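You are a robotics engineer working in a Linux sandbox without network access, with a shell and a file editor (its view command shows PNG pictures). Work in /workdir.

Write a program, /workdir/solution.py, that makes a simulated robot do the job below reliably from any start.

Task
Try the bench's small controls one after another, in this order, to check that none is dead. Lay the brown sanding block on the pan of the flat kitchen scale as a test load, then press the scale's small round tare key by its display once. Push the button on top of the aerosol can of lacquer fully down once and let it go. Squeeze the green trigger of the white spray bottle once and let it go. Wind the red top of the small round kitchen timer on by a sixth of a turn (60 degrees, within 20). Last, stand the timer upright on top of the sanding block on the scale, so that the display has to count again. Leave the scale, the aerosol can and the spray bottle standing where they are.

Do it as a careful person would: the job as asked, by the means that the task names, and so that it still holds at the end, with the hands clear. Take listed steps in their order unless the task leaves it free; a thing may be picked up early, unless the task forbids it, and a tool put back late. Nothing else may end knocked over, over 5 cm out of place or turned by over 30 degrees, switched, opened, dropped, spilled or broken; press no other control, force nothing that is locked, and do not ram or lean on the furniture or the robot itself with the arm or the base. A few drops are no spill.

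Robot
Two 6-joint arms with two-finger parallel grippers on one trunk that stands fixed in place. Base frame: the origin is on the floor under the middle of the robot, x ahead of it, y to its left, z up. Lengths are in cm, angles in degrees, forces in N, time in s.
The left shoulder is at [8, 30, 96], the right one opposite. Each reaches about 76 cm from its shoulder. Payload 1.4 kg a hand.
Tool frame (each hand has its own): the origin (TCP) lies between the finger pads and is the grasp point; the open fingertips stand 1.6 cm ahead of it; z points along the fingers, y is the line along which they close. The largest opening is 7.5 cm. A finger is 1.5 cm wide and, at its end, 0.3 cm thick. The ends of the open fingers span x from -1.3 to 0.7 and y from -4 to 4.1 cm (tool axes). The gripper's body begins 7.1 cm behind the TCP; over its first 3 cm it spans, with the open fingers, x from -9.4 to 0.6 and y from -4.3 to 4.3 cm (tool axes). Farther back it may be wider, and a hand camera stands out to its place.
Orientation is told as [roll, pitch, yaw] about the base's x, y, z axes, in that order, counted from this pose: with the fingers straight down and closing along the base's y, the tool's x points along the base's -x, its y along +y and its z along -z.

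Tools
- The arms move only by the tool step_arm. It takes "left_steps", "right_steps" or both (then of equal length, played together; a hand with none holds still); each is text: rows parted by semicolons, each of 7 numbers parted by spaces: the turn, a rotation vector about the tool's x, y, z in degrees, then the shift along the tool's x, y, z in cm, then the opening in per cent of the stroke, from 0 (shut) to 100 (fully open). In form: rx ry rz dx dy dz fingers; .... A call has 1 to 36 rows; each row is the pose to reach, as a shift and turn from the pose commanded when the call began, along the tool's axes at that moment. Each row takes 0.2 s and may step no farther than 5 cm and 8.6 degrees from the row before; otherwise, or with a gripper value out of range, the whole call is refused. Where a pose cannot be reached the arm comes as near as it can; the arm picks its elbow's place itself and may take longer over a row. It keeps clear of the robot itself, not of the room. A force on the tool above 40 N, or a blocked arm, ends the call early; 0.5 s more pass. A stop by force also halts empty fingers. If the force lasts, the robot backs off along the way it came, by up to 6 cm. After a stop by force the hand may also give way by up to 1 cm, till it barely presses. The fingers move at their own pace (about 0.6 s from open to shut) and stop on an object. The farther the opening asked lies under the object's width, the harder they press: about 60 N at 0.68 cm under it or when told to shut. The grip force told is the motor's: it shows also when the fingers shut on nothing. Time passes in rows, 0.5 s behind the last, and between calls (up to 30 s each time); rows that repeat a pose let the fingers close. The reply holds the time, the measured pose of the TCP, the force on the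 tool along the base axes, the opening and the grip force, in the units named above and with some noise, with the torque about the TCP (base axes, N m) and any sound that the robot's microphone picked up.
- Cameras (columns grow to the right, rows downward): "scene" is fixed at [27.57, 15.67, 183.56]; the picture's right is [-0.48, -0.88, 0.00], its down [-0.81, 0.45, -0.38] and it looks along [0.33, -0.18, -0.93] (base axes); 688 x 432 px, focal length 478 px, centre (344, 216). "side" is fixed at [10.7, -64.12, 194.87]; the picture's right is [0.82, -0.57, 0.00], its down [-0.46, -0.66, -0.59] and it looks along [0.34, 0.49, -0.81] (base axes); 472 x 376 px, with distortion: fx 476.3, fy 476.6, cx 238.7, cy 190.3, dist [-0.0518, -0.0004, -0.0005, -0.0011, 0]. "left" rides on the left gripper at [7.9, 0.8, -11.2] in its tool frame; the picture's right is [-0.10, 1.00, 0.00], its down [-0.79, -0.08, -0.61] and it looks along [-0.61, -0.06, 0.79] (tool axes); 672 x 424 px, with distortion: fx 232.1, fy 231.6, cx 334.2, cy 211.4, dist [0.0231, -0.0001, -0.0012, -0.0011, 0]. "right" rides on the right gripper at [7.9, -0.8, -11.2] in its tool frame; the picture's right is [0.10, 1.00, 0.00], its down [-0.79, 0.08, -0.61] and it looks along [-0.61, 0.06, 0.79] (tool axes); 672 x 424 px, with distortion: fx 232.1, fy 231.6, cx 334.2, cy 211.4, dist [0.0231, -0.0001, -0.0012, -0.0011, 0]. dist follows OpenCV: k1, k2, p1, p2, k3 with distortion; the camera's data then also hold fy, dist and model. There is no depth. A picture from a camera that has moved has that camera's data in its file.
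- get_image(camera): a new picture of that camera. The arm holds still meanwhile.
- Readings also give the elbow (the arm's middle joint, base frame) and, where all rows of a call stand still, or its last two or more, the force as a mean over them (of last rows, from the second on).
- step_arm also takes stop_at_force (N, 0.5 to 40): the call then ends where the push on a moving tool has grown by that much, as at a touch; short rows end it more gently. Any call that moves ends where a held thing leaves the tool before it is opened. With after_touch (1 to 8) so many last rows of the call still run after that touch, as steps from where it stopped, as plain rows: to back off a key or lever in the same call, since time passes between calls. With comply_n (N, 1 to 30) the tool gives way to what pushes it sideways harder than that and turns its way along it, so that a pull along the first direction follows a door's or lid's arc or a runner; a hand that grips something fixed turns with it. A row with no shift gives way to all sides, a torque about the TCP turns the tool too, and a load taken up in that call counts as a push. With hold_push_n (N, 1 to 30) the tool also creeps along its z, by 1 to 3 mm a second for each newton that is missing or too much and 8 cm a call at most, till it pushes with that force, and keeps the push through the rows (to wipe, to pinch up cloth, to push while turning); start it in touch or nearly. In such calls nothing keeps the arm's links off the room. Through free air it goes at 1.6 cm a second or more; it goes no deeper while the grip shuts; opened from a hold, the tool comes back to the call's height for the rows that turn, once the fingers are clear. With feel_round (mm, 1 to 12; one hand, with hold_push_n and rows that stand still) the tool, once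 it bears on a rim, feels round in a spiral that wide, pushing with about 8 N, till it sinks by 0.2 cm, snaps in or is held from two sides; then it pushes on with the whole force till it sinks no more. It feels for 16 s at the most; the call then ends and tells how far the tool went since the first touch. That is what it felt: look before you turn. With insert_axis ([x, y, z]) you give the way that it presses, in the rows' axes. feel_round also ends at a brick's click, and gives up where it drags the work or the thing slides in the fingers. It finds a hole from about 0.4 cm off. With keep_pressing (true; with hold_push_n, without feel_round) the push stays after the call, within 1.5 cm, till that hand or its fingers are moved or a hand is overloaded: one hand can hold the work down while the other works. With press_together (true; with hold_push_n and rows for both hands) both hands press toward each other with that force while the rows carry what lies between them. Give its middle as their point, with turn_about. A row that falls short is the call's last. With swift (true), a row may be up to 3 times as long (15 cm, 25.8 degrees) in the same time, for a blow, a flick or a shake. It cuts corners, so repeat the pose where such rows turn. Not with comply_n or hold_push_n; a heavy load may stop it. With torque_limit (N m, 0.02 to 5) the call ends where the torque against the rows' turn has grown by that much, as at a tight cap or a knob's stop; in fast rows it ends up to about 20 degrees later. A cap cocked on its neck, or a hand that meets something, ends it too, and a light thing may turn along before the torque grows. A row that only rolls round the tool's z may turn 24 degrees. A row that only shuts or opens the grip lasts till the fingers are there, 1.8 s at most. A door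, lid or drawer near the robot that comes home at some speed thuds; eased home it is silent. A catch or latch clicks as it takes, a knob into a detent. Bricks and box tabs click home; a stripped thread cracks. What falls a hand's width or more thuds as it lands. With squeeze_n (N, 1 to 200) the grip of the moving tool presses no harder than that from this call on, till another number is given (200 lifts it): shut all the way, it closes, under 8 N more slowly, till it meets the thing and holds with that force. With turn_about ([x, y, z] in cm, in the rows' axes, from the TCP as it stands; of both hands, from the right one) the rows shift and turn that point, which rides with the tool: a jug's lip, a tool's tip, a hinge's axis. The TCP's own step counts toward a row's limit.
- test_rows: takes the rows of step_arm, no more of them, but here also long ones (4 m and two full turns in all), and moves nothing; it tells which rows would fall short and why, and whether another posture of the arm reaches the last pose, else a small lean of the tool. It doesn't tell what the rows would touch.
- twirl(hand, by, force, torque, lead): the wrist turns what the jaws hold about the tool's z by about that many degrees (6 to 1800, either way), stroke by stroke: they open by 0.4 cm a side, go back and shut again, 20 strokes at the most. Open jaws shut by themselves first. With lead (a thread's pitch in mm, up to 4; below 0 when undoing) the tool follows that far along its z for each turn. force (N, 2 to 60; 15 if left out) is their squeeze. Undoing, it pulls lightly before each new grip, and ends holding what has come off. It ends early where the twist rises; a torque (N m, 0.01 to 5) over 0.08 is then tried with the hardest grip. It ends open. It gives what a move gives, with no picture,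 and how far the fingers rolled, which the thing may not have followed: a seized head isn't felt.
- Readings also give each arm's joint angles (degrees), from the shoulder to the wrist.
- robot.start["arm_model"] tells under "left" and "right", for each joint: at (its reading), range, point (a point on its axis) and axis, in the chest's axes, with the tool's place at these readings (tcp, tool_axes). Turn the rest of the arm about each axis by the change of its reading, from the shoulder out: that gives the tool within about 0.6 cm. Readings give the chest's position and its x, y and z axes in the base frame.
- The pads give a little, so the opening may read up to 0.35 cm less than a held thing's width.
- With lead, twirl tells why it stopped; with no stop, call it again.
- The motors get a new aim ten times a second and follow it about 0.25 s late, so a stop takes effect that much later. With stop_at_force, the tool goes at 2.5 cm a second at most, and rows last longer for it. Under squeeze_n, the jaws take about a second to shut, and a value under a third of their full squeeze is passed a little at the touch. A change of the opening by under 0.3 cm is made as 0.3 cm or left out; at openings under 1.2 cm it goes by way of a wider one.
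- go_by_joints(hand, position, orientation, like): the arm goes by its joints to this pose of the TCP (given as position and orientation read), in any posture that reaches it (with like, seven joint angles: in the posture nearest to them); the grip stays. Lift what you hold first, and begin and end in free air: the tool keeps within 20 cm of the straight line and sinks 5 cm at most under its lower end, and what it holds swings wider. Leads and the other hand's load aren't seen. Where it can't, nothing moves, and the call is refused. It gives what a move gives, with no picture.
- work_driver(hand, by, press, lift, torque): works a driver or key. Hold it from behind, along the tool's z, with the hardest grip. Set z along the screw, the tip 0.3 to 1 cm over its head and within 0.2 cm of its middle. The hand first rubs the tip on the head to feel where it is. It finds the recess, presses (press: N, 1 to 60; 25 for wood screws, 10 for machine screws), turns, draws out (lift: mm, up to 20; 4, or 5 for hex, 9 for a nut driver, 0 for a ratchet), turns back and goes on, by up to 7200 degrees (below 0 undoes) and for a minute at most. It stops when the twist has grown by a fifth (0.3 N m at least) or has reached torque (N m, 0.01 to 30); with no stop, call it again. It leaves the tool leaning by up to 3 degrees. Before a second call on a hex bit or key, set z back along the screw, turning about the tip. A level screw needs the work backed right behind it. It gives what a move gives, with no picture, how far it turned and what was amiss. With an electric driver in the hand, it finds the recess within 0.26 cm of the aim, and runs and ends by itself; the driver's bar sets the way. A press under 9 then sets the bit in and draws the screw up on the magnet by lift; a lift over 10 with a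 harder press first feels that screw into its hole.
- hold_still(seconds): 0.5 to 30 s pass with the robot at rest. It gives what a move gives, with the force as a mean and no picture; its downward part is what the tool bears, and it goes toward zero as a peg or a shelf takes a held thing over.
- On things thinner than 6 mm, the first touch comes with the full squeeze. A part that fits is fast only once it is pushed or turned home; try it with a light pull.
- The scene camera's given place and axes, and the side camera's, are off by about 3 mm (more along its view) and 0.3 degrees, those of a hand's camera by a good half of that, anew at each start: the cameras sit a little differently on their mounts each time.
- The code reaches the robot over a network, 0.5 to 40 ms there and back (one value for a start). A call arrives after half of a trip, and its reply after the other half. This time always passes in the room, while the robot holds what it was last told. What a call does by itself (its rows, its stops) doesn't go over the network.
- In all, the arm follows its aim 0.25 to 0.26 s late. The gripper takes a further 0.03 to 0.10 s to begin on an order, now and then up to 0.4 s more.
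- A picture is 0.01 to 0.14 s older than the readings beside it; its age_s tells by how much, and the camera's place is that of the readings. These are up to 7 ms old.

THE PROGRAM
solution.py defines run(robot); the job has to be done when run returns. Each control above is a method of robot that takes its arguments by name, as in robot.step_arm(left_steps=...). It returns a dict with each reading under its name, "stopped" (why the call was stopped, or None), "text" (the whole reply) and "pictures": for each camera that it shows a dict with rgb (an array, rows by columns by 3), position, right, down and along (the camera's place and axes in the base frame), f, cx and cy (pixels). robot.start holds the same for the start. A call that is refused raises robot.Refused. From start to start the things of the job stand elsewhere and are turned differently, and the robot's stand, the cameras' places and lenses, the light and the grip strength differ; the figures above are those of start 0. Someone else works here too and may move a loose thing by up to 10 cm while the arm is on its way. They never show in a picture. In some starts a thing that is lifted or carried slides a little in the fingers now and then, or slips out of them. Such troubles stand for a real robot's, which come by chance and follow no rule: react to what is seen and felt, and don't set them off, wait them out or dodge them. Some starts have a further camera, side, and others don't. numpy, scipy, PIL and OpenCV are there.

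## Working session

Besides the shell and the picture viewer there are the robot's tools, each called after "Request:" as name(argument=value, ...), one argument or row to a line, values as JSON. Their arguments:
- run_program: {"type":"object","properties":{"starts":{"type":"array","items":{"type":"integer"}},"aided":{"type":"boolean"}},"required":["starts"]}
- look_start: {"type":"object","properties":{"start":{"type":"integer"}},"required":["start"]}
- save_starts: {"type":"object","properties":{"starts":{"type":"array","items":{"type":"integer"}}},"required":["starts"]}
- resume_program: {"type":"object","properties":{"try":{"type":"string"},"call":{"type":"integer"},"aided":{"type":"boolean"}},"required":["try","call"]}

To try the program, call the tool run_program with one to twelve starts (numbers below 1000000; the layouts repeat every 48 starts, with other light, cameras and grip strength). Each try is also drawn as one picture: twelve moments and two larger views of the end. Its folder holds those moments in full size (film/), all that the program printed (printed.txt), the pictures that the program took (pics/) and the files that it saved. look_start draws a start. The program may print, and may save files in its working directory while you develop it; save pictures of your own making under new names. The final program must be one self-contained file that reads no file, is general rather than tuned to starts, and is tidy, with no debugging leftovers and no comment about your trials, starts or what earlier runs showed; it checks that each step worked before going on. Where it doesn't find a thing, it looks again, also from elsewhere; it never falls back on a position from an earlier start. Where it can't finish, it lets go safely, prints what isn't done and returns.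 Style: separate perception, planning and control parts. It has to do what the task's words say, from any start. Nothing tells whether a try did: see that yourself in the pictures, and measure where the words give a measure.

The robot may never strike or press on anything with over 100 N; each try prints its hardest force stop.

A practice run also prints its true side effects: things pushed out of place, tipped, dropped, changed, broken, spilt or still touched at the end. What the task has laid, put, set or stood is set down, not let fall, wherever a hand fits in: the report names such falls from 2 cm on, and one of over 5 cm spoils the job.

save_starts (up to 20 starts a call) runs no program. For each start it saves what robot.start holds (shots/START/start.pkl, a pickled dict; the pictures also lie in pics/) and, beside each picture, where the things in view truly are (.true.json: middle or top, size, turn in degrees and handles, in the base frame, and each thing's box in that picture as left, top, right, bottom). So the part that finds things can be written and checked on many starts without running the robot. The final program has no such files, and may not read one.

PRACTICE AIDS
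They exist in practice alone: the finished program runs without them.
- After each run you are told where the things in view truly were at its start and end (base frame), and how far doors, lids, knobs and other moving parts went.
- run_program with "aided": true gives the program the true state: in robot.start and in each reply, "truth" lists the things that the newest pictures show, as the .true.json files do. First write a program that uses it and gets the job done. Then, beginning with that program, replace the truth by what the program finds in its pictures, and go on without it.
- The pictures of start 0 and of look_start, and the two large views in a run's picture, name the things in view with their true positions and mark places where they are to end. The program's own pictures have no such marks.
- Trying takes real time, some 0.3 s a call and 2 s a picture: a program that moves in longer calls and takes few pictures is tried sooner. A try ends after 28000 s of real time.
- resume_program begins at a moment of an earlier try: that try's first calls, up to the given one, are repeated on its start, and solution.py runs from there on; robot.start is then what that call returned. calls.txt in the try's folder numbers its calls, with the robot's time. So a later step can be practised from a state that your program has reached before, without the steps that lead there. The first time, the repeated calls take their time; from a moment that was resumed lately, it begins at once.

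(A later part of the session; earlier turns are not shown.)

```bash
cd /workdir; ls; ls src dev; wc -l src/*; cat src/a_head.py src/b_models.py
```

```text
dev
out
pics
runs
shots
solution.py
src
start0
dev:
a1.py
a2.py
build.py
common.py
e1.py
e2.py
e3.py
e4.py
e5.py
e6.py
e7.py
e8.py
ed.py
explib.py
f1.py
f2.py
f3.py
kin.py
lib.py
par.pkl
shapes.py
show.py
t1.py
t2.py
t3.py
t4.py
wrap.py
x1.py

src:
a_head.py
b_models.py
c_arm.py
d_perc.py
e_eyes.py
f_plan.py
g_control.py
h_job.py
  131 src/a_head.py
  178 src/b_models.py
  121 src/c_arm.py
  259 src/d_perc.py
  167 src/e_eyes.py
  265 src/f_plan.py
  126 src/g_control.py
  241 src/h_job.py
 1488 total
"""Bench check: load and tare the scale, try the can and the sprayer, wind the timer.

Lengths are in cm, angles in degrees and forces in N. A pose is a 4 x 4 matrix
in the base frame. The parts are: geometry, the models of the things and of the
hand, perception, planning, control, and last the job itself.
"""
import contextlib
import functools
import itertools
from dataclasses import dataclass

import cv2
import numpy as np
from scipy.linalg import block_diag
from scipy.ndimage import gaussian_filter1d, minimum_filter1d
from scipy.sparse.csgraph import dijkstra
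from scipy.spatial.transform import Rotation

HANDS = ("left", "right")
UP = np.array([0.0, 0.0, 1.0])


class Failure(Exception):
    """A step that cannot be done as things stand."""


# =============================================================================
# Geometry
# =============================================================================

FINGERS_DOWN = np.diag([-1.0, 1.0, -1.0])


def unit(v):
    return v / (np.linalg.norm(v, axis=-1, keepdims=True) + 1e-12)


def dot(a, b):
    return np.sum(a * b, axis=-1)


def wrap(angle):
    return (angle + 180.0) % 360.0 - 180.0


def rotation(vector):
    """Rotation matrix (or matrices) of a rotation vector."""
    return Rotation.from_rotvec(np.array(vector, float), degrees=True).as_matrix()


def rotation_vector(matrix):
    return Rotation.from_matrix(matrix[..., :3, :3]).as_rotvec(degrees=True)


def pose(position=(0, 0, 0), axes=np.eye(3)):
    result = np.eye(4)
    result[:3, :3], result[:3, 3] = axes, position
    return result


def inverse(a):
    return np.linalg.inv(a)


def transform(a, points):
    """Points carried by a pose; or a list of points, by each of a list of poses."""
    shift = a[:3, 3] if a.ndim == 2 else a[:, None, :3, 3]
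    return np.asarray(points, float) @ np.swapaxes(a[..., :3, :3], -1, -2) + shift


def shifted(a, by):
    """The pose moved along the base axes."""
    return pose(by) @ a


def turned(a, vector, about):
    """The pose turned by a rotation vector (base axes) about a point."""
    return pose(about, rotation(vector)) @ pose(-np.asarray(about, float)) @ a


def nudged(a, change, about):
    """The pose shifted by the first half of change and turned by the second."""
    return shifted(turned(a, change[3:], about), change[:3])


def change_between(a, b):
    return np.concatenate([b[..., :3, 3] - a[..., :3, 3], rotation_vector(b @ inverse(a))], axis=-1)


def travel(a, b):
    """How far it is between two poses, with a turn counted by the way of a point 20 cm out."""
    change = change_between(a, b)
    return np.hypot(np.linalg.norm(change[..., :3], axis=-1),
                    20 * np.radians(np.linalg.norm(change[..., 3:], axis=-1)))


def between(a, b, fractions):
    """Poses on the straight way from a to b."""
    changes = np.outer(fractions, change_between(a, b))
    poses = np.tile(a, (len(changes), 1, 1))
    poses[:, :3, 3] += changes[:, :3]
    poses[:, :3, :3] = rotation(changes[:, 3:]) @ a[:3, :3]
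    return poses


def standing(position, yaw):
    return pose(position, rotation(UP * yaw))


def yaw_of(a):
    return np.degrees(np.arctan2(a[1, 0], a[0, 0]))


def lean_of(a):
    return np.degrees(np.arccos(np.clip(a[2, 2], -1, 1)))


def bearing(vector):
    return np.degrees(np.arctan2(vector[1], vector[0]))


def read_pose(readings, hand):
    turn = Rotation.from_euler("xyz", readings[f"{hand}_orientation"], degrees=True)
    return pose(readings[f"{hand}_position"], turn.as_matrix() @ FINGERS_DOWN)


def tool_axes(azimuth, tilt):
    """Fingers raised by tilt from straight down toward azimuth, closing level."""
    return rotation(UP * azimuth) @ rotation([0, -tilt, 0]) @ FINGERS_DOWN


# =============================================================================
# Models of the things (own frame: origin under the middle, z up)
# =============================================================================

BENCH_TOP = 80.0
COLOURS = ("cork", "red", "teal", "lcd", "spot", "dark", "plain")


def level(z, half_x, half_y=None, corner=None, x=0.0, y=0.0):
    """A level outline: a circle, or a rectangle with rounded corners."""
    half_y = half_x if half_y is None else half_y
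    corner = min(half_x, half_y) if corner is None else corner
    angle = np.radians(np.arange(7.5, 360, 15))
    way = np.c_[np.cos(angle), np.sin(angle)]
    xy = np.sign(way) * [half_x - corner, half_y - corner] + 1.004 * corner * way + [x, y]
    return np.c_[xy, np.full(len(xy), z)]


def loft(*parts):
    """Edges of a closed solid, given as outlines from the bottom up with a colour between each two.

    Each row holds a point on the rim of a coloured face, the rim's direction, the
    normals of the face and of its neighbour, the way out of the face, the length
    that the point stands for, the colour, and whether the neighbour's colour differs.
    """
    outlines, colours = list(parts[::2]), list(parts[1::2])
    shrunk = [o.mean(0) + 1e-3 * (o - o.mean(0)) for o in (outlines[0], outlines[-1])]
    v = np.array([shrunk[0], *outlines, shrunk[1]])
    colours = [colours[0], *colours, colours[-1]]
    quads = np.stack([v[:-1], np.roll(v[:-1], -1, 1), np.roll(v[1:], -1, 1), v[1:]], 2)
    normals = unit(np.cross(quads[:, :, 2] - quads[:, :, 0], quads[:, :, 3] - quads[:, :, 1]))
    rows = []
    for i, j in np.ndindex(quads.shape[:2]):
        for side, (di, dj) in enumerate([(-1, 0), (0, 1), (1, 0), (0, -1)]):
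            if colours[i] is None or not 0 <= i + di < len(quads):
                continue
            normal, other = normals[i, j], normals[i + di, (j + dj) % quads.shape[1]]
            differs = colours[i] != "plain" and colours[i + di] not in (None, colours[i])
            if not differs and normal @ other > 0.9999:
                continue
            a, b = quads[i, j, side], quads[i, j, (side + 1) % 4]
            length = np.linalg.norm(b - a)
            count = int(np.ceil(length / 0.6))
            for k in range(count):
                rows.append([*(a + (b - a) * (k + 0.5) / count), *unit(b - a), *normal, *other,
                             *unit(np.cross(b - a, normal)), length / count,
                             COLOURS.index(colours[i]), differs])
    return np.array(rows)


@dataclass
class Model:
    edges: list       # what a camera sees of it: lofts
    prisms: list      # what a hand must keep clear of: x, y, half x, half y, corner, bottom, top
    marks: list       # coloured patches to search for: colour, place, width
    symmetry: float   # the turn after which it looks the same; 0 for a round thing

    def __post_init__(self):
        self.edges = np.concatenate(self.edges)


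BLOCK_SIZE = np.array([11.0, 6.2, 3.0])
TIMER_RADIUS, TIMER_HEIGHT = 3.1, 6.4
DIAL_GRIP_HEIGHT = 4.0  # fingertips down to here hold the dial and miss the body
PAN, PAN_SIZE = np.array([1.8, 0.0, 1.8]), np.array([14.0, 14.6])
TARE_KEY = np.array([-8.6, -5.5, 2.1])
DISPLAY = np.array([-8.6, 0.0, 1.8])
CAN_BUTTON = np.array([0.0, 0.0, 19.9])
TRIGGER_GRIP = np.array([0.0, -1.35, 21.0])  # midway between the trigger and the back of the collar

MODELS = {
    "scale": Model(
        [loft(level(1.25, 10.9, 8.37, 2.0), "plain", level(1.8, 10.9, 8.37, 2.0)),
         loft(level(1.8, 0.89, x=-8.6, y=-5.5), "dark", level(1.97, 0.89, x=-8.6, y=-5.5)),
         loft(level(1.8, 1.18, 2.98, 0.02, x=-8.6), "lcd", level(1.82, 1.18, 2.98, 0.02, x=-8.6))],
        [(0, 0, 11, 8.5, 2.0, 0, 1.8), (-8.6, -5.5, 0.9, 0.9, 0.9, 0, 2.1)],
        [("spot", TARE_KEY, 1.8), ("lcd", DISPLAY, 3.0)], 360),
    "block": Model(
        [loft(level(0.3, 5.45, 3.06, 0.35), "cork", level(2.7, 5.45, 3.06, 0.35), "cork",
              level(3.0, 5.1, 2.7, 0.35))],
        [(0, 0, 5.5, 3.1, 0, 0, 3.0)], [("cork", (0, 0, 2.0), 6.0)], 180),
    "timer": Model(
        [loft(level(0, 3.1), "plain", level(3.4, 3.12), "plain", level(5.07, 3.0), "red", level(5.42, 3.0),
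              "red", level(5.85, 2.73), "red", level(6.44, 1.0))],
        [(0, 0, 3.1, 3.1, 3.1, 0, TIMER_HEIGHT)], [("red", (0, 0, 5.8), 5.0)], 0),
    "can": Model(
        [loft(level(0, 3.27), "plain", level(12.85, 3.27), "teal", level(15.11, 3.27), "plain",
              level(16.5, 2.97), "plain", level(17.3, 1.97), "plain", level(18, 1.51)),
         loft(level(18.6, 0.8), "plain", level(19.85, 0.8))],
        [(0, 0, 3.3, 3.3, 3.3, 0, 16.5), (0, 0, 2.4, 2.4, 2.4, 0, 18.0), (0, 0, 0.8, 0.8, 0.8, 0, 19.9)],
        [("teal", (0, 0, 14.5), 2.5), ("spot", (0, 0, 16.0), 6.0)], 0),
    "bottle": Model(
        [loft(level(0, 2.6, 5.4), "plain", level(9.5, 2.6, 5.4), "plain", level(12, 2.6, 4.48), "plain",
              level(14, 2.4, 3.44), "plain", level(16, 1.85, 2.4), "plain", level(18, 1.39), "plain",
              level(20.7, 1.39), None, level(20.77, 1.54), "teal", level(22.43, 1.54), None,
              level(22.5, 0.96), "teal", level(23.8, 0.96), None, level(24, 0.96)),
         loft(level(20.08, 0.56, 0.27, 0.1, y=-4.2), "teal", level(22, 0.56, 0.27, 0.1, y=-4.4), "teal",
              level(24.4, 0.56, 0.27, 0.1, y=-3.76), None, level(24.6, 0.56, 0.27, 0.1, y=-3.76)),
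         loft(level(25.28, 0.7, 0.5, 0.1, y=-5.3), "teal", level(26.56, 0.7, 0.5, 0.1, y=-5.3)),
         loft(level(24.3, 1.2, 4.2, 0.3, y=-0.2), None, level(24.4, 1.2, 4.2, 0.3, y=-0.2), "plain",
              level(26.2, 1.2, 3.95, 0.3, y=-0.45), "plain", level(26.9, 1.0, 3.45, 0.3, y=-0.85))],
        [(0, 0, 2.9, 5.5, 2.6, 0, 12.0), (0, 0, 2.6, 4.5, 2.4, 0, 14.5), (0, 0, 2.3, 3.2, 2.3, 0, 17.0),
         (0, 0, 1.6, 1.6, 1.6, 0, 22.5), (0, -4.2, 0.6, 0.5, 0, 20.0, 24.0), (0, -0.1, 1.3, 4.4, 0.3, 23.5, 27.0),
         (0, -5.2, 0.7, 0.7, 0, 25.2, 26.6)],
        [("teal", (0, 0, 21.7), 2.0), ("teal", (0, -5.3, 26.0), 1.5)], 360),
    "stamp": Model(
        [loft(level(0.45, 1.41, 3.02, 0.1), "cork", level(1.95, 1.41, 3.02, 0.1)),
         loft(level(3.5, 0.6), None, level(4.5, 0.6), "cork", level(6.3, 1.38), "cork", level(7.2, 1.38),
              "cork", level(7.6, 1.1))],
        [(0, 0, 1.5, 3.1, 0, 0, 2.2), (0, 0, 0.9, 0.9, 0.9, 0, 5.0), (0, 0, 1.5, 1.5, 1.5, 5.0, 7.8)],
        [("cork", (0, 0, 3.5), 3.0)], 180),
}
THINGS = tuple(MODELS)
CARRIED = {"scale": ("block", "timer"), "block": ("timer",)}  # what may rest on a thing


def distances(name, place, points, limit=10.0):
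    """How far points lie outside a thing's prisms (below zero inside), up to a limit."""
    prisms = np.array(MODELS[name].prisms).reshape(-1, 7)
    local = transform(inverse(place), points)
    bounds = np.r_[(np.abs(prisms[:, :2]) + prisms[:, 2:4]).max(0, initial=0), prisms[:, 6].max(initial=0)]
    near = np.all(np.abs(local) < bounds + limit, axis=-1)
    x, y, z = local[near].reshape(-1, 3).T[..., None]
    middle_x, middle_y, half_x, half_y, corner, bottom, top = prisms.T
    dx, dy = np.abs(x - middle_x) - half_x + corner, np.abs(y - middle_y) - half_y + corner
    aside = np.hypot(dx.clip(0), dy.clip(0)) + np.maximum(dx, dy).clip(None, 0) - corner
    above = np.maximum(z - top, bottom - z)
    outside = np.hypot(aside.clip(0), above.clip(0)) + np.maximum(aside, above).clip(None, 0)
    result = np.full(near.shape, float(limit))
    result[near] = outside.min(1, initial=limit)
    return result


# The hand, in its tool frame. A finger is told from its root to its tip by rows of:
# z, x of its back and front edges, y of its inner and outer faces (fingers shut).
STROKE = 7.5
TIP, TIP_RADIUS = np.array([0.1, 0.0, 1.0]), 0.55  # centre and radius of the fingers' round end
FINGER_EDGE = np.array([0.85, 0.0, -0.5])         # a point on their straight front edge
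FINGER = np.array([(-6.3, -9.4, 0.85, 0.25, 2.25),
                   (-5.3, -6.5, 0.85, 0.2, 2.25),
                   (-3.0, -4.05, 0.85, 0.1, 1.18),
                   (-1.6, -2.73, 0.85, 0.0, 0.6),
                   (0.0, -1.71, 0.85, 0.0, 0.32),
                   (1.2, -0.65, 0.7, 0.0, 0.23),
                   (1.38, -0.44, 0.4, 0.0, 0.2)])


def finger_loft(side):
    outlines = [level(z, (front - back) / 2, (outer - inner) / 2, 0.03, (front + back) / 2,
                      side * (STROKE + outer + inner) / 2) for z, back, front, inner, outer in FINGER[1:]]
    return loft(outlines[0], None, *[part for o in outlines[1:] for part in (o, "dark")][:-1])


MODELS["open fingers"] = Model([finger_loft(-1), finger_loft(1)], [], [], 360)


@functools.lru_cache(maxsize=None)
def finger_balls(opening):
    """Balls (centre, radius) that fill both fingers."""
    balls = []
    for z in (1.1, 0.4, -0.4, -1.2, -2.1, -3.1, -4.3, -5.7):
        back, front, inner, outer = (np.interp(z, FINGER[:, 0], column) for column in FINGER.T[1:])
        radius = max(0.45, (outer - inner) / 2)
        count = int(np.ceil((front - back) / (1.7 * radius)))
        for x, side in itertools.product(np.linspace(back + radius, front - radius, count), (-1, 1)):
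            balls.append((x, side * (opening + inner + outer) / 2, z, radius))
    return np.array(balls)


def palm_balls(hand):
    """Balls that fill the gripper's body, and its camera on the stalk."""
    side = 0.8 if hand == "left" else -0.8
    return np.array([*[(x, y, -7.8, 1.4) for x in (-8.3, -5.7, -3.1, -0.5) for y in (-3.2, -1.1, 1.1, 3.2)],
                     *[(-4.3, 0, z, 3.2) for z in (-10.5, -13.5, -16.7)], (-8.2, 0, -9.3, 1.9),
                     *[(x, side * x / 8, -11.7, 0.8) for x in (-0.5, 1.0, 2.5, 4.0, 5.5)],
                     (8.0, side, -11.7, 1.7)])
```

```bash
cd /workdir; cat src/c_arm.py src/d_perc.py
```

```text
# =============================================================================
# Model of an arm
# =============================================================================

def signed_angle(a, b, axis):
    """The angle about an axis from a to b."""
    return np.degrees(np.arctan2(dot(np.cross(a, b), axis), dot(a, b) - dot(a, axis) * dot(b, axis)))


def spun(axis, angles, vectors):
    return (rotation(np.outer(angles, axis)) @ vectors[..., None])[..., 0]


class Arm:
    """Kinematics of one arm, for many postures (rows of six joint angles) at a time.

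    The true posture is the motors' reading plus offsets, which are learnt from the hand's camera.
    """

    JOINTS = [0, 1, 3, 4, 5, 6]
    STIFFNESS = np.array([80.0, 80.0, 80.0, 10.0, 10.0, 10.0])  # N m per radian
    WANDER = np.array([0.25, 0.25, 0.35, 0.5, 0.5, 0.5])        # of the offsets, from one look to the next

    def __init__(self, start, hand):
        model = {key: np.array(value, float) for key, value in start["arm_model"][hand].items()}
        chest = pose(start["chest position"], np.array(start["chest axes"]).T)
        self.zero, self.limits = model["at"][self.JOINTS], model["range"][self.JOINTS]
        self.points = transform(chest, model["point"][self.JOINTS])
        self.axes = unit(model["axis"][self.JOINTS] @ chest[:3, :3].T)
        self.tool = chest @ pose(model["tcp"], Rotation.from_matrix(model["tool_axes"].T).as_matrix())
        self.wrist = self.points[4] + dot(self.points[5] - self.points[4], self.axes[4]) * self.axes[4]
        upper, fore = np.diff(self.points[1:4], axis=0)
        self.straight = self.zero[2] - signed_angle(upper, fore, self.axes[1])
        self.palm = palm_balls(hand)
        motor = self.wrist + 6.5 * unit(self.points[4] - self.wrist)
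        self.limbs = [(1, np.linspace(*self.points[1:3], 6)[2:], 4.8),
                      (2, np.linspace(*self.points[2:4], 7), 4.5), (3, np.array([motor]), 4.2)]
        shifts = self.jacobian(self.zero, self.tool[:3, 3])[:3]
        self.offsets = np.zeros(6)
        self.doubt = np.linalg.inv(np.eye(6) / 5.0 ** 2 + shifts.T @ shifts / 0.7 ** 2)  # of the offsets

    def links(self, postures):
        """How each of the six links has moved from where the model gives it."""
        change = np.atleast_2d(postures) - self.zero
        links = np.tile(np.eye(4), (len(change), 6, 1, 1))
        turns = rotation((change[..., None] * self.axes).reshape(-1, 3)).reshape(-1, 6, 3, 3)
        links[..., :3, :3] = turns
        links[..., :3, 3] = self.points - (turns @ self.points[..., None])[..., 0]
        for k in range(1, 6):
            links[:, k] = links[:, k - 1] @ links[:, k]
        return links

    def poses(self, postures):
        return self.links(postures)[:, 5] @ self.tool

    def postures(self, poses):
        """The postures that reach the poses; NaN where a pose is too far."""
        motion = np.reshape(poses, (-1, 4, 4)) @ inverse(self.tool)
        base, shoulder, elbow, bend = self.points[:4]
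        swing_axis, pitch_axis, _, _, side_axis, roll_axis = self.axes
        wrist = motion[:, :3, :3] @ self.wrist + motion[:, :3, 3]
        swing = signed_angle(self.wrist - base, wrist - base, swing_axis)
        wrist = base + spun(swing_axis, -swing, wrist - base)
        ahead, aside = (spun(swing_axis, -swing, motion[:, :3, :3] @ v) for v in (roll_axis, side_axis))
        pitch = signed_angle(roll_axis, ahead, pitch_axis)
        ahead, aside = spun(pitch_axis, -pitch, ahead), spun(pitch_axis, -pitch, aside)
        side = signed_angle(roll_axis, ahead, side_axis)
        roll = signed_angle(side_axis, spun(side_axis, -side, aside), roll_axis)
        span = wrist - spun(pitch_axis, pitch, self.wrist - bend) - shoulder
        upper, fore = elbow - shoulder, bend - elbow
        cosine = (dot(span, span) - upper @ upper - fore @ fore) / 2 / np.sqrt((upper @ upper) * (fore @ fore))
        fold = np.degrees(np.arccos(cosine.clip(-1, 1))) + self.straight - self.zero[2]
        lift = signed_angle(upper + spun(pitch_axis, fold, fore), span, pitch_axis)
        result = self.zero + np.c_[swing, lift, fold, pitch - lift - fold, side, roll]
        result[:, [0, 3, 5]] = wrap(result[:, [0, 3, 5]])
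        result[np.abs(cosine) > 1] = np.nan
        return result

    def slack(self, postures):
        """Degrees left to the nearest joint limit or to a stretched elbow."""
        read = postures - self.offsets
        room = np.minimum(read - self.limits[:, 0], self.limits[:, 1] - read)
        room[:, 2] = np.minimum(room[:, 2], (np.minimum(read, postures)[:, 2] - self.straight - 12) / 2)
        return np.nan_to_num(room.min(1), nan=-90.0)

    def balls(self, postures, opening):
        """Centres (for each posture) and radii of the balls that fill the arm, the palm and last the fingers."""
        links = self.links(postures)
        hand = np.concatenate([self.palm, finger_balls(round(opening, 1))])
        groups = [(links[:, k], centres, np.full(len(centres), radius)) for k, centres, radius in self.limbs]
        groups.append((links[:, 5] @ self.tool, hand[:, :3], hand[:, 3]))
        return (np.concatenate([transform(link, centres) for link, centres, _ in groups], axis=1),
                np.concatenate([radii for _, _, radii in groups]))

    def jacobian(self, posture, at):
        """How a point on the hand shifts, and the hand turns, for a degree of each joint."""
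        links = self.links(posture)[0]
        axes = (links[:, :3, :3] @ self.axes[..., None])[..., 0]
        points = (links[:, :3, :3] @ self.points[..., None])[..., 0] + links[:, :3, 3]
        return np.c_[np.radians(np.cross(axes, at - points)), axes].T

    def strain(self, posture, force, at):
        """How far past a posture the soft joints must be commanded to exert a force at a point."""
        torque = np.degrees(force @ self.jacobian(posture, at)[:3]) / 100
        return np.degrees(torque / self.STIFFNESS)

    def pose_doubt(self, posture):
        """Covariance of the hand's true pose."""
        jacobian = self.jacobian(posture, self.poses(posture)[0, :3, 3])
        return jacobian @ (self.doubt + np.diag(self.WANDER ** 2)) @ jacobian.T

    def learn(self, posture, seen, doubt):
        """Corrects the offsets: the hand, thought to be in this posture, was seen at a pose."""
        for _ in range(3):
            thought = self.poses(posture)[0]
            undo = np.linalg.pinv(self.jacobian(posture, thought[:3, 3]), rcond=0.01)
            step = undo @ change_between(thought, seen)
            posture, self.offsets = posture + step, self.offsets + step
        self.doubt = undo @ doubt @ undo.T


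# =============================================================================
# Perception
# =============================================================================

# Doubts of a pose: standard deviations of its shift along and its turn about the base axes.
FIXED = np.full(6, 1e-4)
RESTING = np.array([0.3, 0.3, 0.03, 0.1, 0.1, 2.0])
LOOSE = np.array([1.0, 1.0, 1.0, 5.0, 5.0, 5.0])
SURE, LOST = 0.6, 0.45  # support of a thing that is taken as seen, and as gone


def ramp(value, low, high):
    return np.clip((value - low) / (high - low), 0, 1)


def colour_maps(rgb):
    """For each of COLOURS, how strongly each pixel shows it; the last two follow the brightness."""
    image = cv2.GaussianBlur(rgb.astype(np.float32), (0, 0), 0.6)
    pixels = image[::3, ::3].reshape(-1, 3)
    pixels = pixels[(pixels.max(1) < 250) & (pixels.min(1) > 0.7 * pixels.max(1))]
    white = np.median(pixels[pixels.sum(1) >= np.median(pixels.sum(1))], axis=0)
    red, green, blue = np.moveaxis(image / white, -1, 0)
    grey = (red + green + blue) / 3 + 0.06
    around = cv2.morphologyEx(grey, cv2.MORPH_CLOSE, np.ones((61, 61), np.uint8))
    return np.stack([
        ramp(np.minimum(green - blue, 2 * (red - green)) / grey, 0.06, 0.30),
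        ramp((red - 2 * green + blue) / grey, 0.15, 0.75) * ramp((red - blue) / grey, 0.0, 0.2),
        ramp((np.minimum(green, 1.2 * blue) - red) / grey, 0.12, 0.50),
        ramp((green - (red + blue) / 2) / grey, 0.015, 0.085),
        ramp(1 - grey / around, 0.1, 0.55),
        -3 * np.sqrt(grey), 5 * np.sqrt(grey)]).astype(np.float32)


def camera_of(picture):
    axes = np.array([picture["right"], picture["down"], picture["along"]], float).T
    return pose(picture["position"], Rotation.from_matrix(axes).as_matrix())


class View:
    """A picture, its camera's pose, and the robot's balls (centre, radius) that hide things in it."""

    def __init__(self, picture, camera, balls=np.empty((0, 4))):
        self.maps = colour_maps(picture["rgb"])
        self.camera = camera
        self.focal = np.array([picture["f"], picture.get("fy", picture["f"])])
        self.centre = np.array([picture["cx"], picture["cy"]])
        self.distortion = np.array(picture.get("dist", np.zeros(5)), float)
        balls = balls[np.linalg.norm(balls[:, :3] - self.eye, axis=1) > balls[:, 3] + 2]
        self.balls = np.c_[transform(inverse(camera), balls[:, :3]), balls[:, 3] + 0.15]

    @property
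    def eye(self):
        return self.camera[:3, 3]

    def project(self, points):
        local = (points - self.eye) @ self.camera[:3, :3]
        depth = np.maximum(local[..., 2], 1e-3)
        x, y = np.clip(local[..., 0] / depth, -3, 3), np.clip(local[..., 1] / depth, -3, 3)
        k1, k2, p1, p2, k3 = self.distortion
        r2 = x * x + y * y
        gain = 1 + r2 * (k1 + r2 * (k2 + r2 * k3))
        bent = np.stack([x * gain + 2 * p1 * x * y + p2 * (r2 + 2 * x * x),
                         y * gain + 2 * p2 * x * y + p1 * (r2 + 2 * y * y)], -1)
        return np.where(r2[..., None] < 4, bent * self.focal + self.centre, -1e3)

    def at_height(self, pixels, z):
        """Where the rays through pixels meet a level plane; far away if they never do."""
        flat = cv2.undistortPoints(((pixels - self.centre) / self.focal)[None], np.eye(3), self.distortion)
        rays = np.c_[flat.reshape(-1, 2), np.ones(len(pixels))] @ self.camera[:3, :3].T
        reach = (z - self.eye[2]) / rays[:, 2:]
        return self.eye + np.where(reach > 0, reach, 1e4) * rays

    def shows(self, points):
        """Which points lie in the picture and not behind the robot."""
        pixels = self.project(points)
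        inside = np.all((pixels > 3) & (pixels < np.array(self.maps.shape[:0:-1]) - 4), axis=-1)
        local = (points - self.eye) @ self.camera[:3, :3]
        along = unit(local) @ self.balls[:, :3].T
        aside = dot(self.balls[:, :3], self.balls[:, :3]) - along ** 2
        before = (along > 0) & (along < np.linalg.norm(local, axis=-1, keepdims=True))
        return inside & ~np.any(before & (aside < self.balls[:, 3] ** 2), axis=-1)

    def sample(self, colour, points):
        """The colour maps (an index into COLOURS for each point) read at the points."""
        pixels = np.clip(self.project(points), 0, np.array(self.maps.shape[:0:-1]) - 1.001)
        u, v = np.moveaxis(pixels.astype(int), -1, 0)
        a, b = np.moveaxis(pixels % 1, -1, 0)
        maps = self.maps
        return ((maps[colour, v, u] * (1 - a) + maps[colour, v, u + 1] * a) * (1 - b)
                + (maps[colour, v + 1, u] * (1 - a) + maps[colour, v + 1, u + 1] * a) * b)


class Contour:
    """The edges that a thing at a place would show in a view, with other things about it."""

    def __init__(self, view, name, place, others=None):
        self.view = view
        edges = MODELS[name].edges
        sight = transform(inverse(place), view.eye) - edges[:, :3]
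        facing, neighbour_facing = dot(edges[:, 6:9], sight) > 0, dot(edges[:, 9:12], sight) > 0
        chosen = facing & (~neighbour_facing | (edges[:, 17] > 0))
        edges, sight = edges[chosen], sight[chosen]
        own_rays = edges[:, None, :3] + unit(sight)[:, None] * np.arange(1, 10, 1.5)[:, None]
        edges = edges[distances(name, np.eye(4), own_rays).min(1) > -0.35]

        points = transform(place, edges[:, :3])
        sight = points - view.eye
        across = np.cross(edges[:, 3:6] @ place[:3, :3].T, unit(sight))
        across *= np.sign(dot(across, edges[:, 12:15] @ place[:3, :3].T))[:, None]
        pixel = np.linalg.norm(sight, axis=1) / view.focal[0]
        pixel *= (unit(sight) @ view.camera[:3, 2]).clip(0.4) ** 1.5
        length = edges[:, 15] * np.linalg.norm(across, axis=1) / pixel

        seen = view.shows(points)
        for other, other_place in (others or {}).items():
            if other != name:
                rays = points[seen, None] - sight[seen, None] * np.geomspace(0.015, 0.8, 18)[:, None]
                seen[seen] = distances(other, other_place, rays, 0).min(1) >= 0
        self.in_sight = min(1.0, length[seen].sum() / min(length.sum() / 3 + 1e-9, 300))  # 1: enough to judge by
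        self.points, self.outward = points[seen], unit(across[seen])
        self.pixel, self.length = pixel[seen], length[seen]
        self.colour = edges[seen, 16].astype(int)
        self.plain = self.colour == COLOURS.index("plain")

    def weights(self):
        """The points' shares of the contour, each colour in sight counting alike."""
        totals = np.bincount(self.colour, self.length, len(COLOURS))
        weights = self.length / np.maximum(totals[self.colour], 30.0)
        return weights / max(weights.sum(), 1.0)

    def contrast(self, gap, moved):
        """For each set of moved points, how much more colour lies gap pixels inside than outside."""
        step = self.outward * (gap * self.pixel)[:, None]
        fall = self.view.sample(self.colour, moved - step) - self.view.sample(self.colour, moved + step)
        return np.where(self.plain, np.abs(fall), fall).clip(0, 0.8) @ self.weights()

    def search(self, reach):
        """Offset (pixels, outward) and strength of the likeliest edge near each point."""
        offsets = np.arange(-reach - 3, reach + 4.0)
        steps = offsets[None, :, None] * (self.outward * self.pixel[:, None])[:, None]
        line = self.view.sample(self.colour[:, None], self.points[:, None] + steps)
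        fall = 0.6 * (line[:, 1:-3] - line[:, 3:-1]) + 0.4 * (line[:, :-4] - line[:, 4:])
        fall = np.where(self.plain[:, None], np.abs(fall), fall)
        offsets, before, here, after = offsets[3:-3], fall[:, :-2], fall[:, 1:-1], fall[:, 2:]
        peaks = np.where((here >= before) & (here > after), here.clip(0, 0.8), 0)
        best = np.argmax(peaks * np.exp(-0.5 * (offsets / reach) ** 2), axis=1)
        pick = np.arange(len(best)), best
        bend = np.minimum(before[pick] - 2 * here[pick] + after[pick], -1e-6)
        fine = np.clip(0.5 * (before[pick] - after[pick]) / bend, -0.5, 0.5)
        return offsets[best] + fine, ramp(peaks[pick], 0.08, 0.3)

    def support(self):
        """The share of the contour that the picture bears out; less where little of it is in sight."""
        offset, strength = self.search(3)
        slack = np.maximum(1.0, 0.08 / self.pixel)
        borne_out = (strength * ramp(-np.abs(offset) / slack, -2.5, -1.2)) @ self.weights()
        return float(borne_out * self.in_sight)


def levers(contour, about):
    """By how many pixels the edges move outward for a change of pose about a point."""
    turning = np.radians(np.cross(contour.points - about, contour.outward))
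    return np.c_[contour.outward, turning] / contour.pixel[:, None]


def refine(view, places, doubt, reaches, others=None, camera_doubt=np.diag(FIXED ** 2), pivot=None,
           camera_change=np.zeros(6)):
    """Fits the things' places, and within camera_doubt (a covariance) the camera, to a view's edges.

    The view's camera is corrected, turning about the pivot and beginning from camera_change.
    Gives the fitted places and the covariance of the camera's pose that remains.
    """
    start = view.camera
    pivot = view.eye if pivot is None else pivot
    prior = block_diag(np.linalg.inv(camera_doubt), *[np.diag(doubt ** -2.0)] * len(places))
    change, information = np.r_[camera_change, np.zeros(6 * len(places))], prior
    fitted, view.camera = dict(places), nudged(start, camera_change, pivot)
    for reach in reaches if places else ():
        rows, offsets, weights = [], [], []
        for k, name in enumerate(places, 1):
            contour = Contour(view, name, fitted[name], others)
            offset, strength = contour.search(reach)
            row = np.zeros((len(offset), len(prior)))
            row[:, :6] = -levers(contour, pivot + change[:3])
            row[:, 6 * k:6 * k + 6] = levers(contour, fitted[name][:3, 3])
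            rows.append(row)
            offsets.append(offset)
            weights.append(strength * contour.length * np.where(contour.plain, 0.03, 0.12))
        rows, offsets, weights = map(np.concatenate, (rows, offsets, weights))
        step = np.zeros(len(prior))
        for tolerance in np.geomspace(reach, max(reach / 3, 1.2), 5):
            weighted = rows.T * weights / (1 + ((offsets - rows @ step) / tolerance) ** 2) ** 2
            information = weighted @ rows + prior
            step = np.linalg.solve(information, weighted @ offsets - prior @ change)
        change += step
        view.camera = nudged(start, change[:6], pivot)
        fitted = {name: nudged(places[name], change[6 * k:6 * k + 6], places[name][:3, 3])
                  for k, name in enumerate(places, 1)}
    return fitted, np.linalg.inv(information)[:6, :6]


def likeliest_change(view, places, others, doubt, pivot):
    """Tries many changes of the camera's pose, drawn from its doubt, for the best fit of the contours."""
    contours = [Contour(view, name, place, others) for name, place in places.items()]
    draws = np.random.default_rng(0).standard_normal((700, 6))
    draws[0] = 0
    root, best = np.linalg.cholesky(doubt), np.zeros(6)
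    for spread, gap in ((1.3, 6), (0.5, 4), (0.2, 3)):
        trials = best + spread * draws
        changes = trials @ root.T
        turns = rotation(changes[:, 3:])
        score = -0.15 * dot(trials, trials)
        for contour in contours:
            moved = (contour.points - pivot - changes[:, None, :3]) @ turns + pivot
            score += contour.contrast(gap, moved) * np.sqrt(contour.length.sum())
        best = trials[np.argmax(score)]
    return root @ best


def patches(view, colour, width, height, middle, allowed):
    """Allowed places at a height where the view shows patches of a colour, about as wide as given."""
    size = width * view.focal[0] / max(np.linalg.norm([*middle[:2], height] - view.eye), 12)
    strength = view.maps[COLOURS.index(colour)]
    blob = cv2.GaussianBlur(strength, (0, 0), size / 4) - 0.6 * cv2.GaussianBlur(strength, (0, 0), size * 0.7)
    peaks = (blob == cv2.dilate(blob, np.ones((int(size / 2) | 3,) * 2))) & (blob > 0.08)
    if not peaks.any():
        return []
    points = view.at_height(np.argwhere(peaks)[np.argsort(-blob[peaks]), ::-1], height)
    return points[allowed(points) & view.shows(points)][:10]


def find(view, name, middle, allowed, others, doubt=RESTING):
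    """Searches a view for a thing whose foot is level with middle. Gives its support and place."""
    model = MODELS[name]
    guesses = []
    for colour, mark, width in model.marks:
        steps = np.linspace(-1, 1, 7) * max(1.0, width / 2)
        shifts = np.array(list(itertools.product(steps, steps, [0])))
        for point in patches(view, colour, width, middle[2] + mark[2], middle, allowed):
            if not model.symmetry and colour == "teal":
                point = point + 2.5 * unit((point - view.eye) * [1, 1, 0])  # the band is seen on the near side
            for yaw in np.arange(0, max(model.symmetry, 1), 12):
                place = standing(point, yaw) @ pose(-np.array(mark, float))
                contour = Contour(view, name, place)
                if contour.in_sight > 0.75:
                    gap = max(2.5, 0.7 * (steps[1] - steps[0]) / np.median(contour.pixel))
                    scores = contour.contrast(gap, contour.points + shifts[:, None])
                    guesses.append((scores.max(), shifted(place, shifts[np.argmax(scores)]), int(gap)))
    results = [(0.0, None)]
    for _, place, gap in sorted(guesses, key=lambda guess: -guess[0])[:10]:
        for free, reaches in (([2, 2, 0, 0, 0, 12], (2 * gap + 2, gap + 2)), (0, (4, 3))):
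            place = refine(view, {name: place}, np.maximum(doubt, free), reaches)[0][name]
        overlap = [distances(other, at, transform(place, [0, 0, 1.0])) for other, at in others.items()
                   if other != name]
        if min(overlap, default=1) > 0 and allowed(place[None, :3, 3])[0]:
            results.append((Contour(view, name, place, others).support(), place))
    return max(results, key=lambda result: result[0])
```

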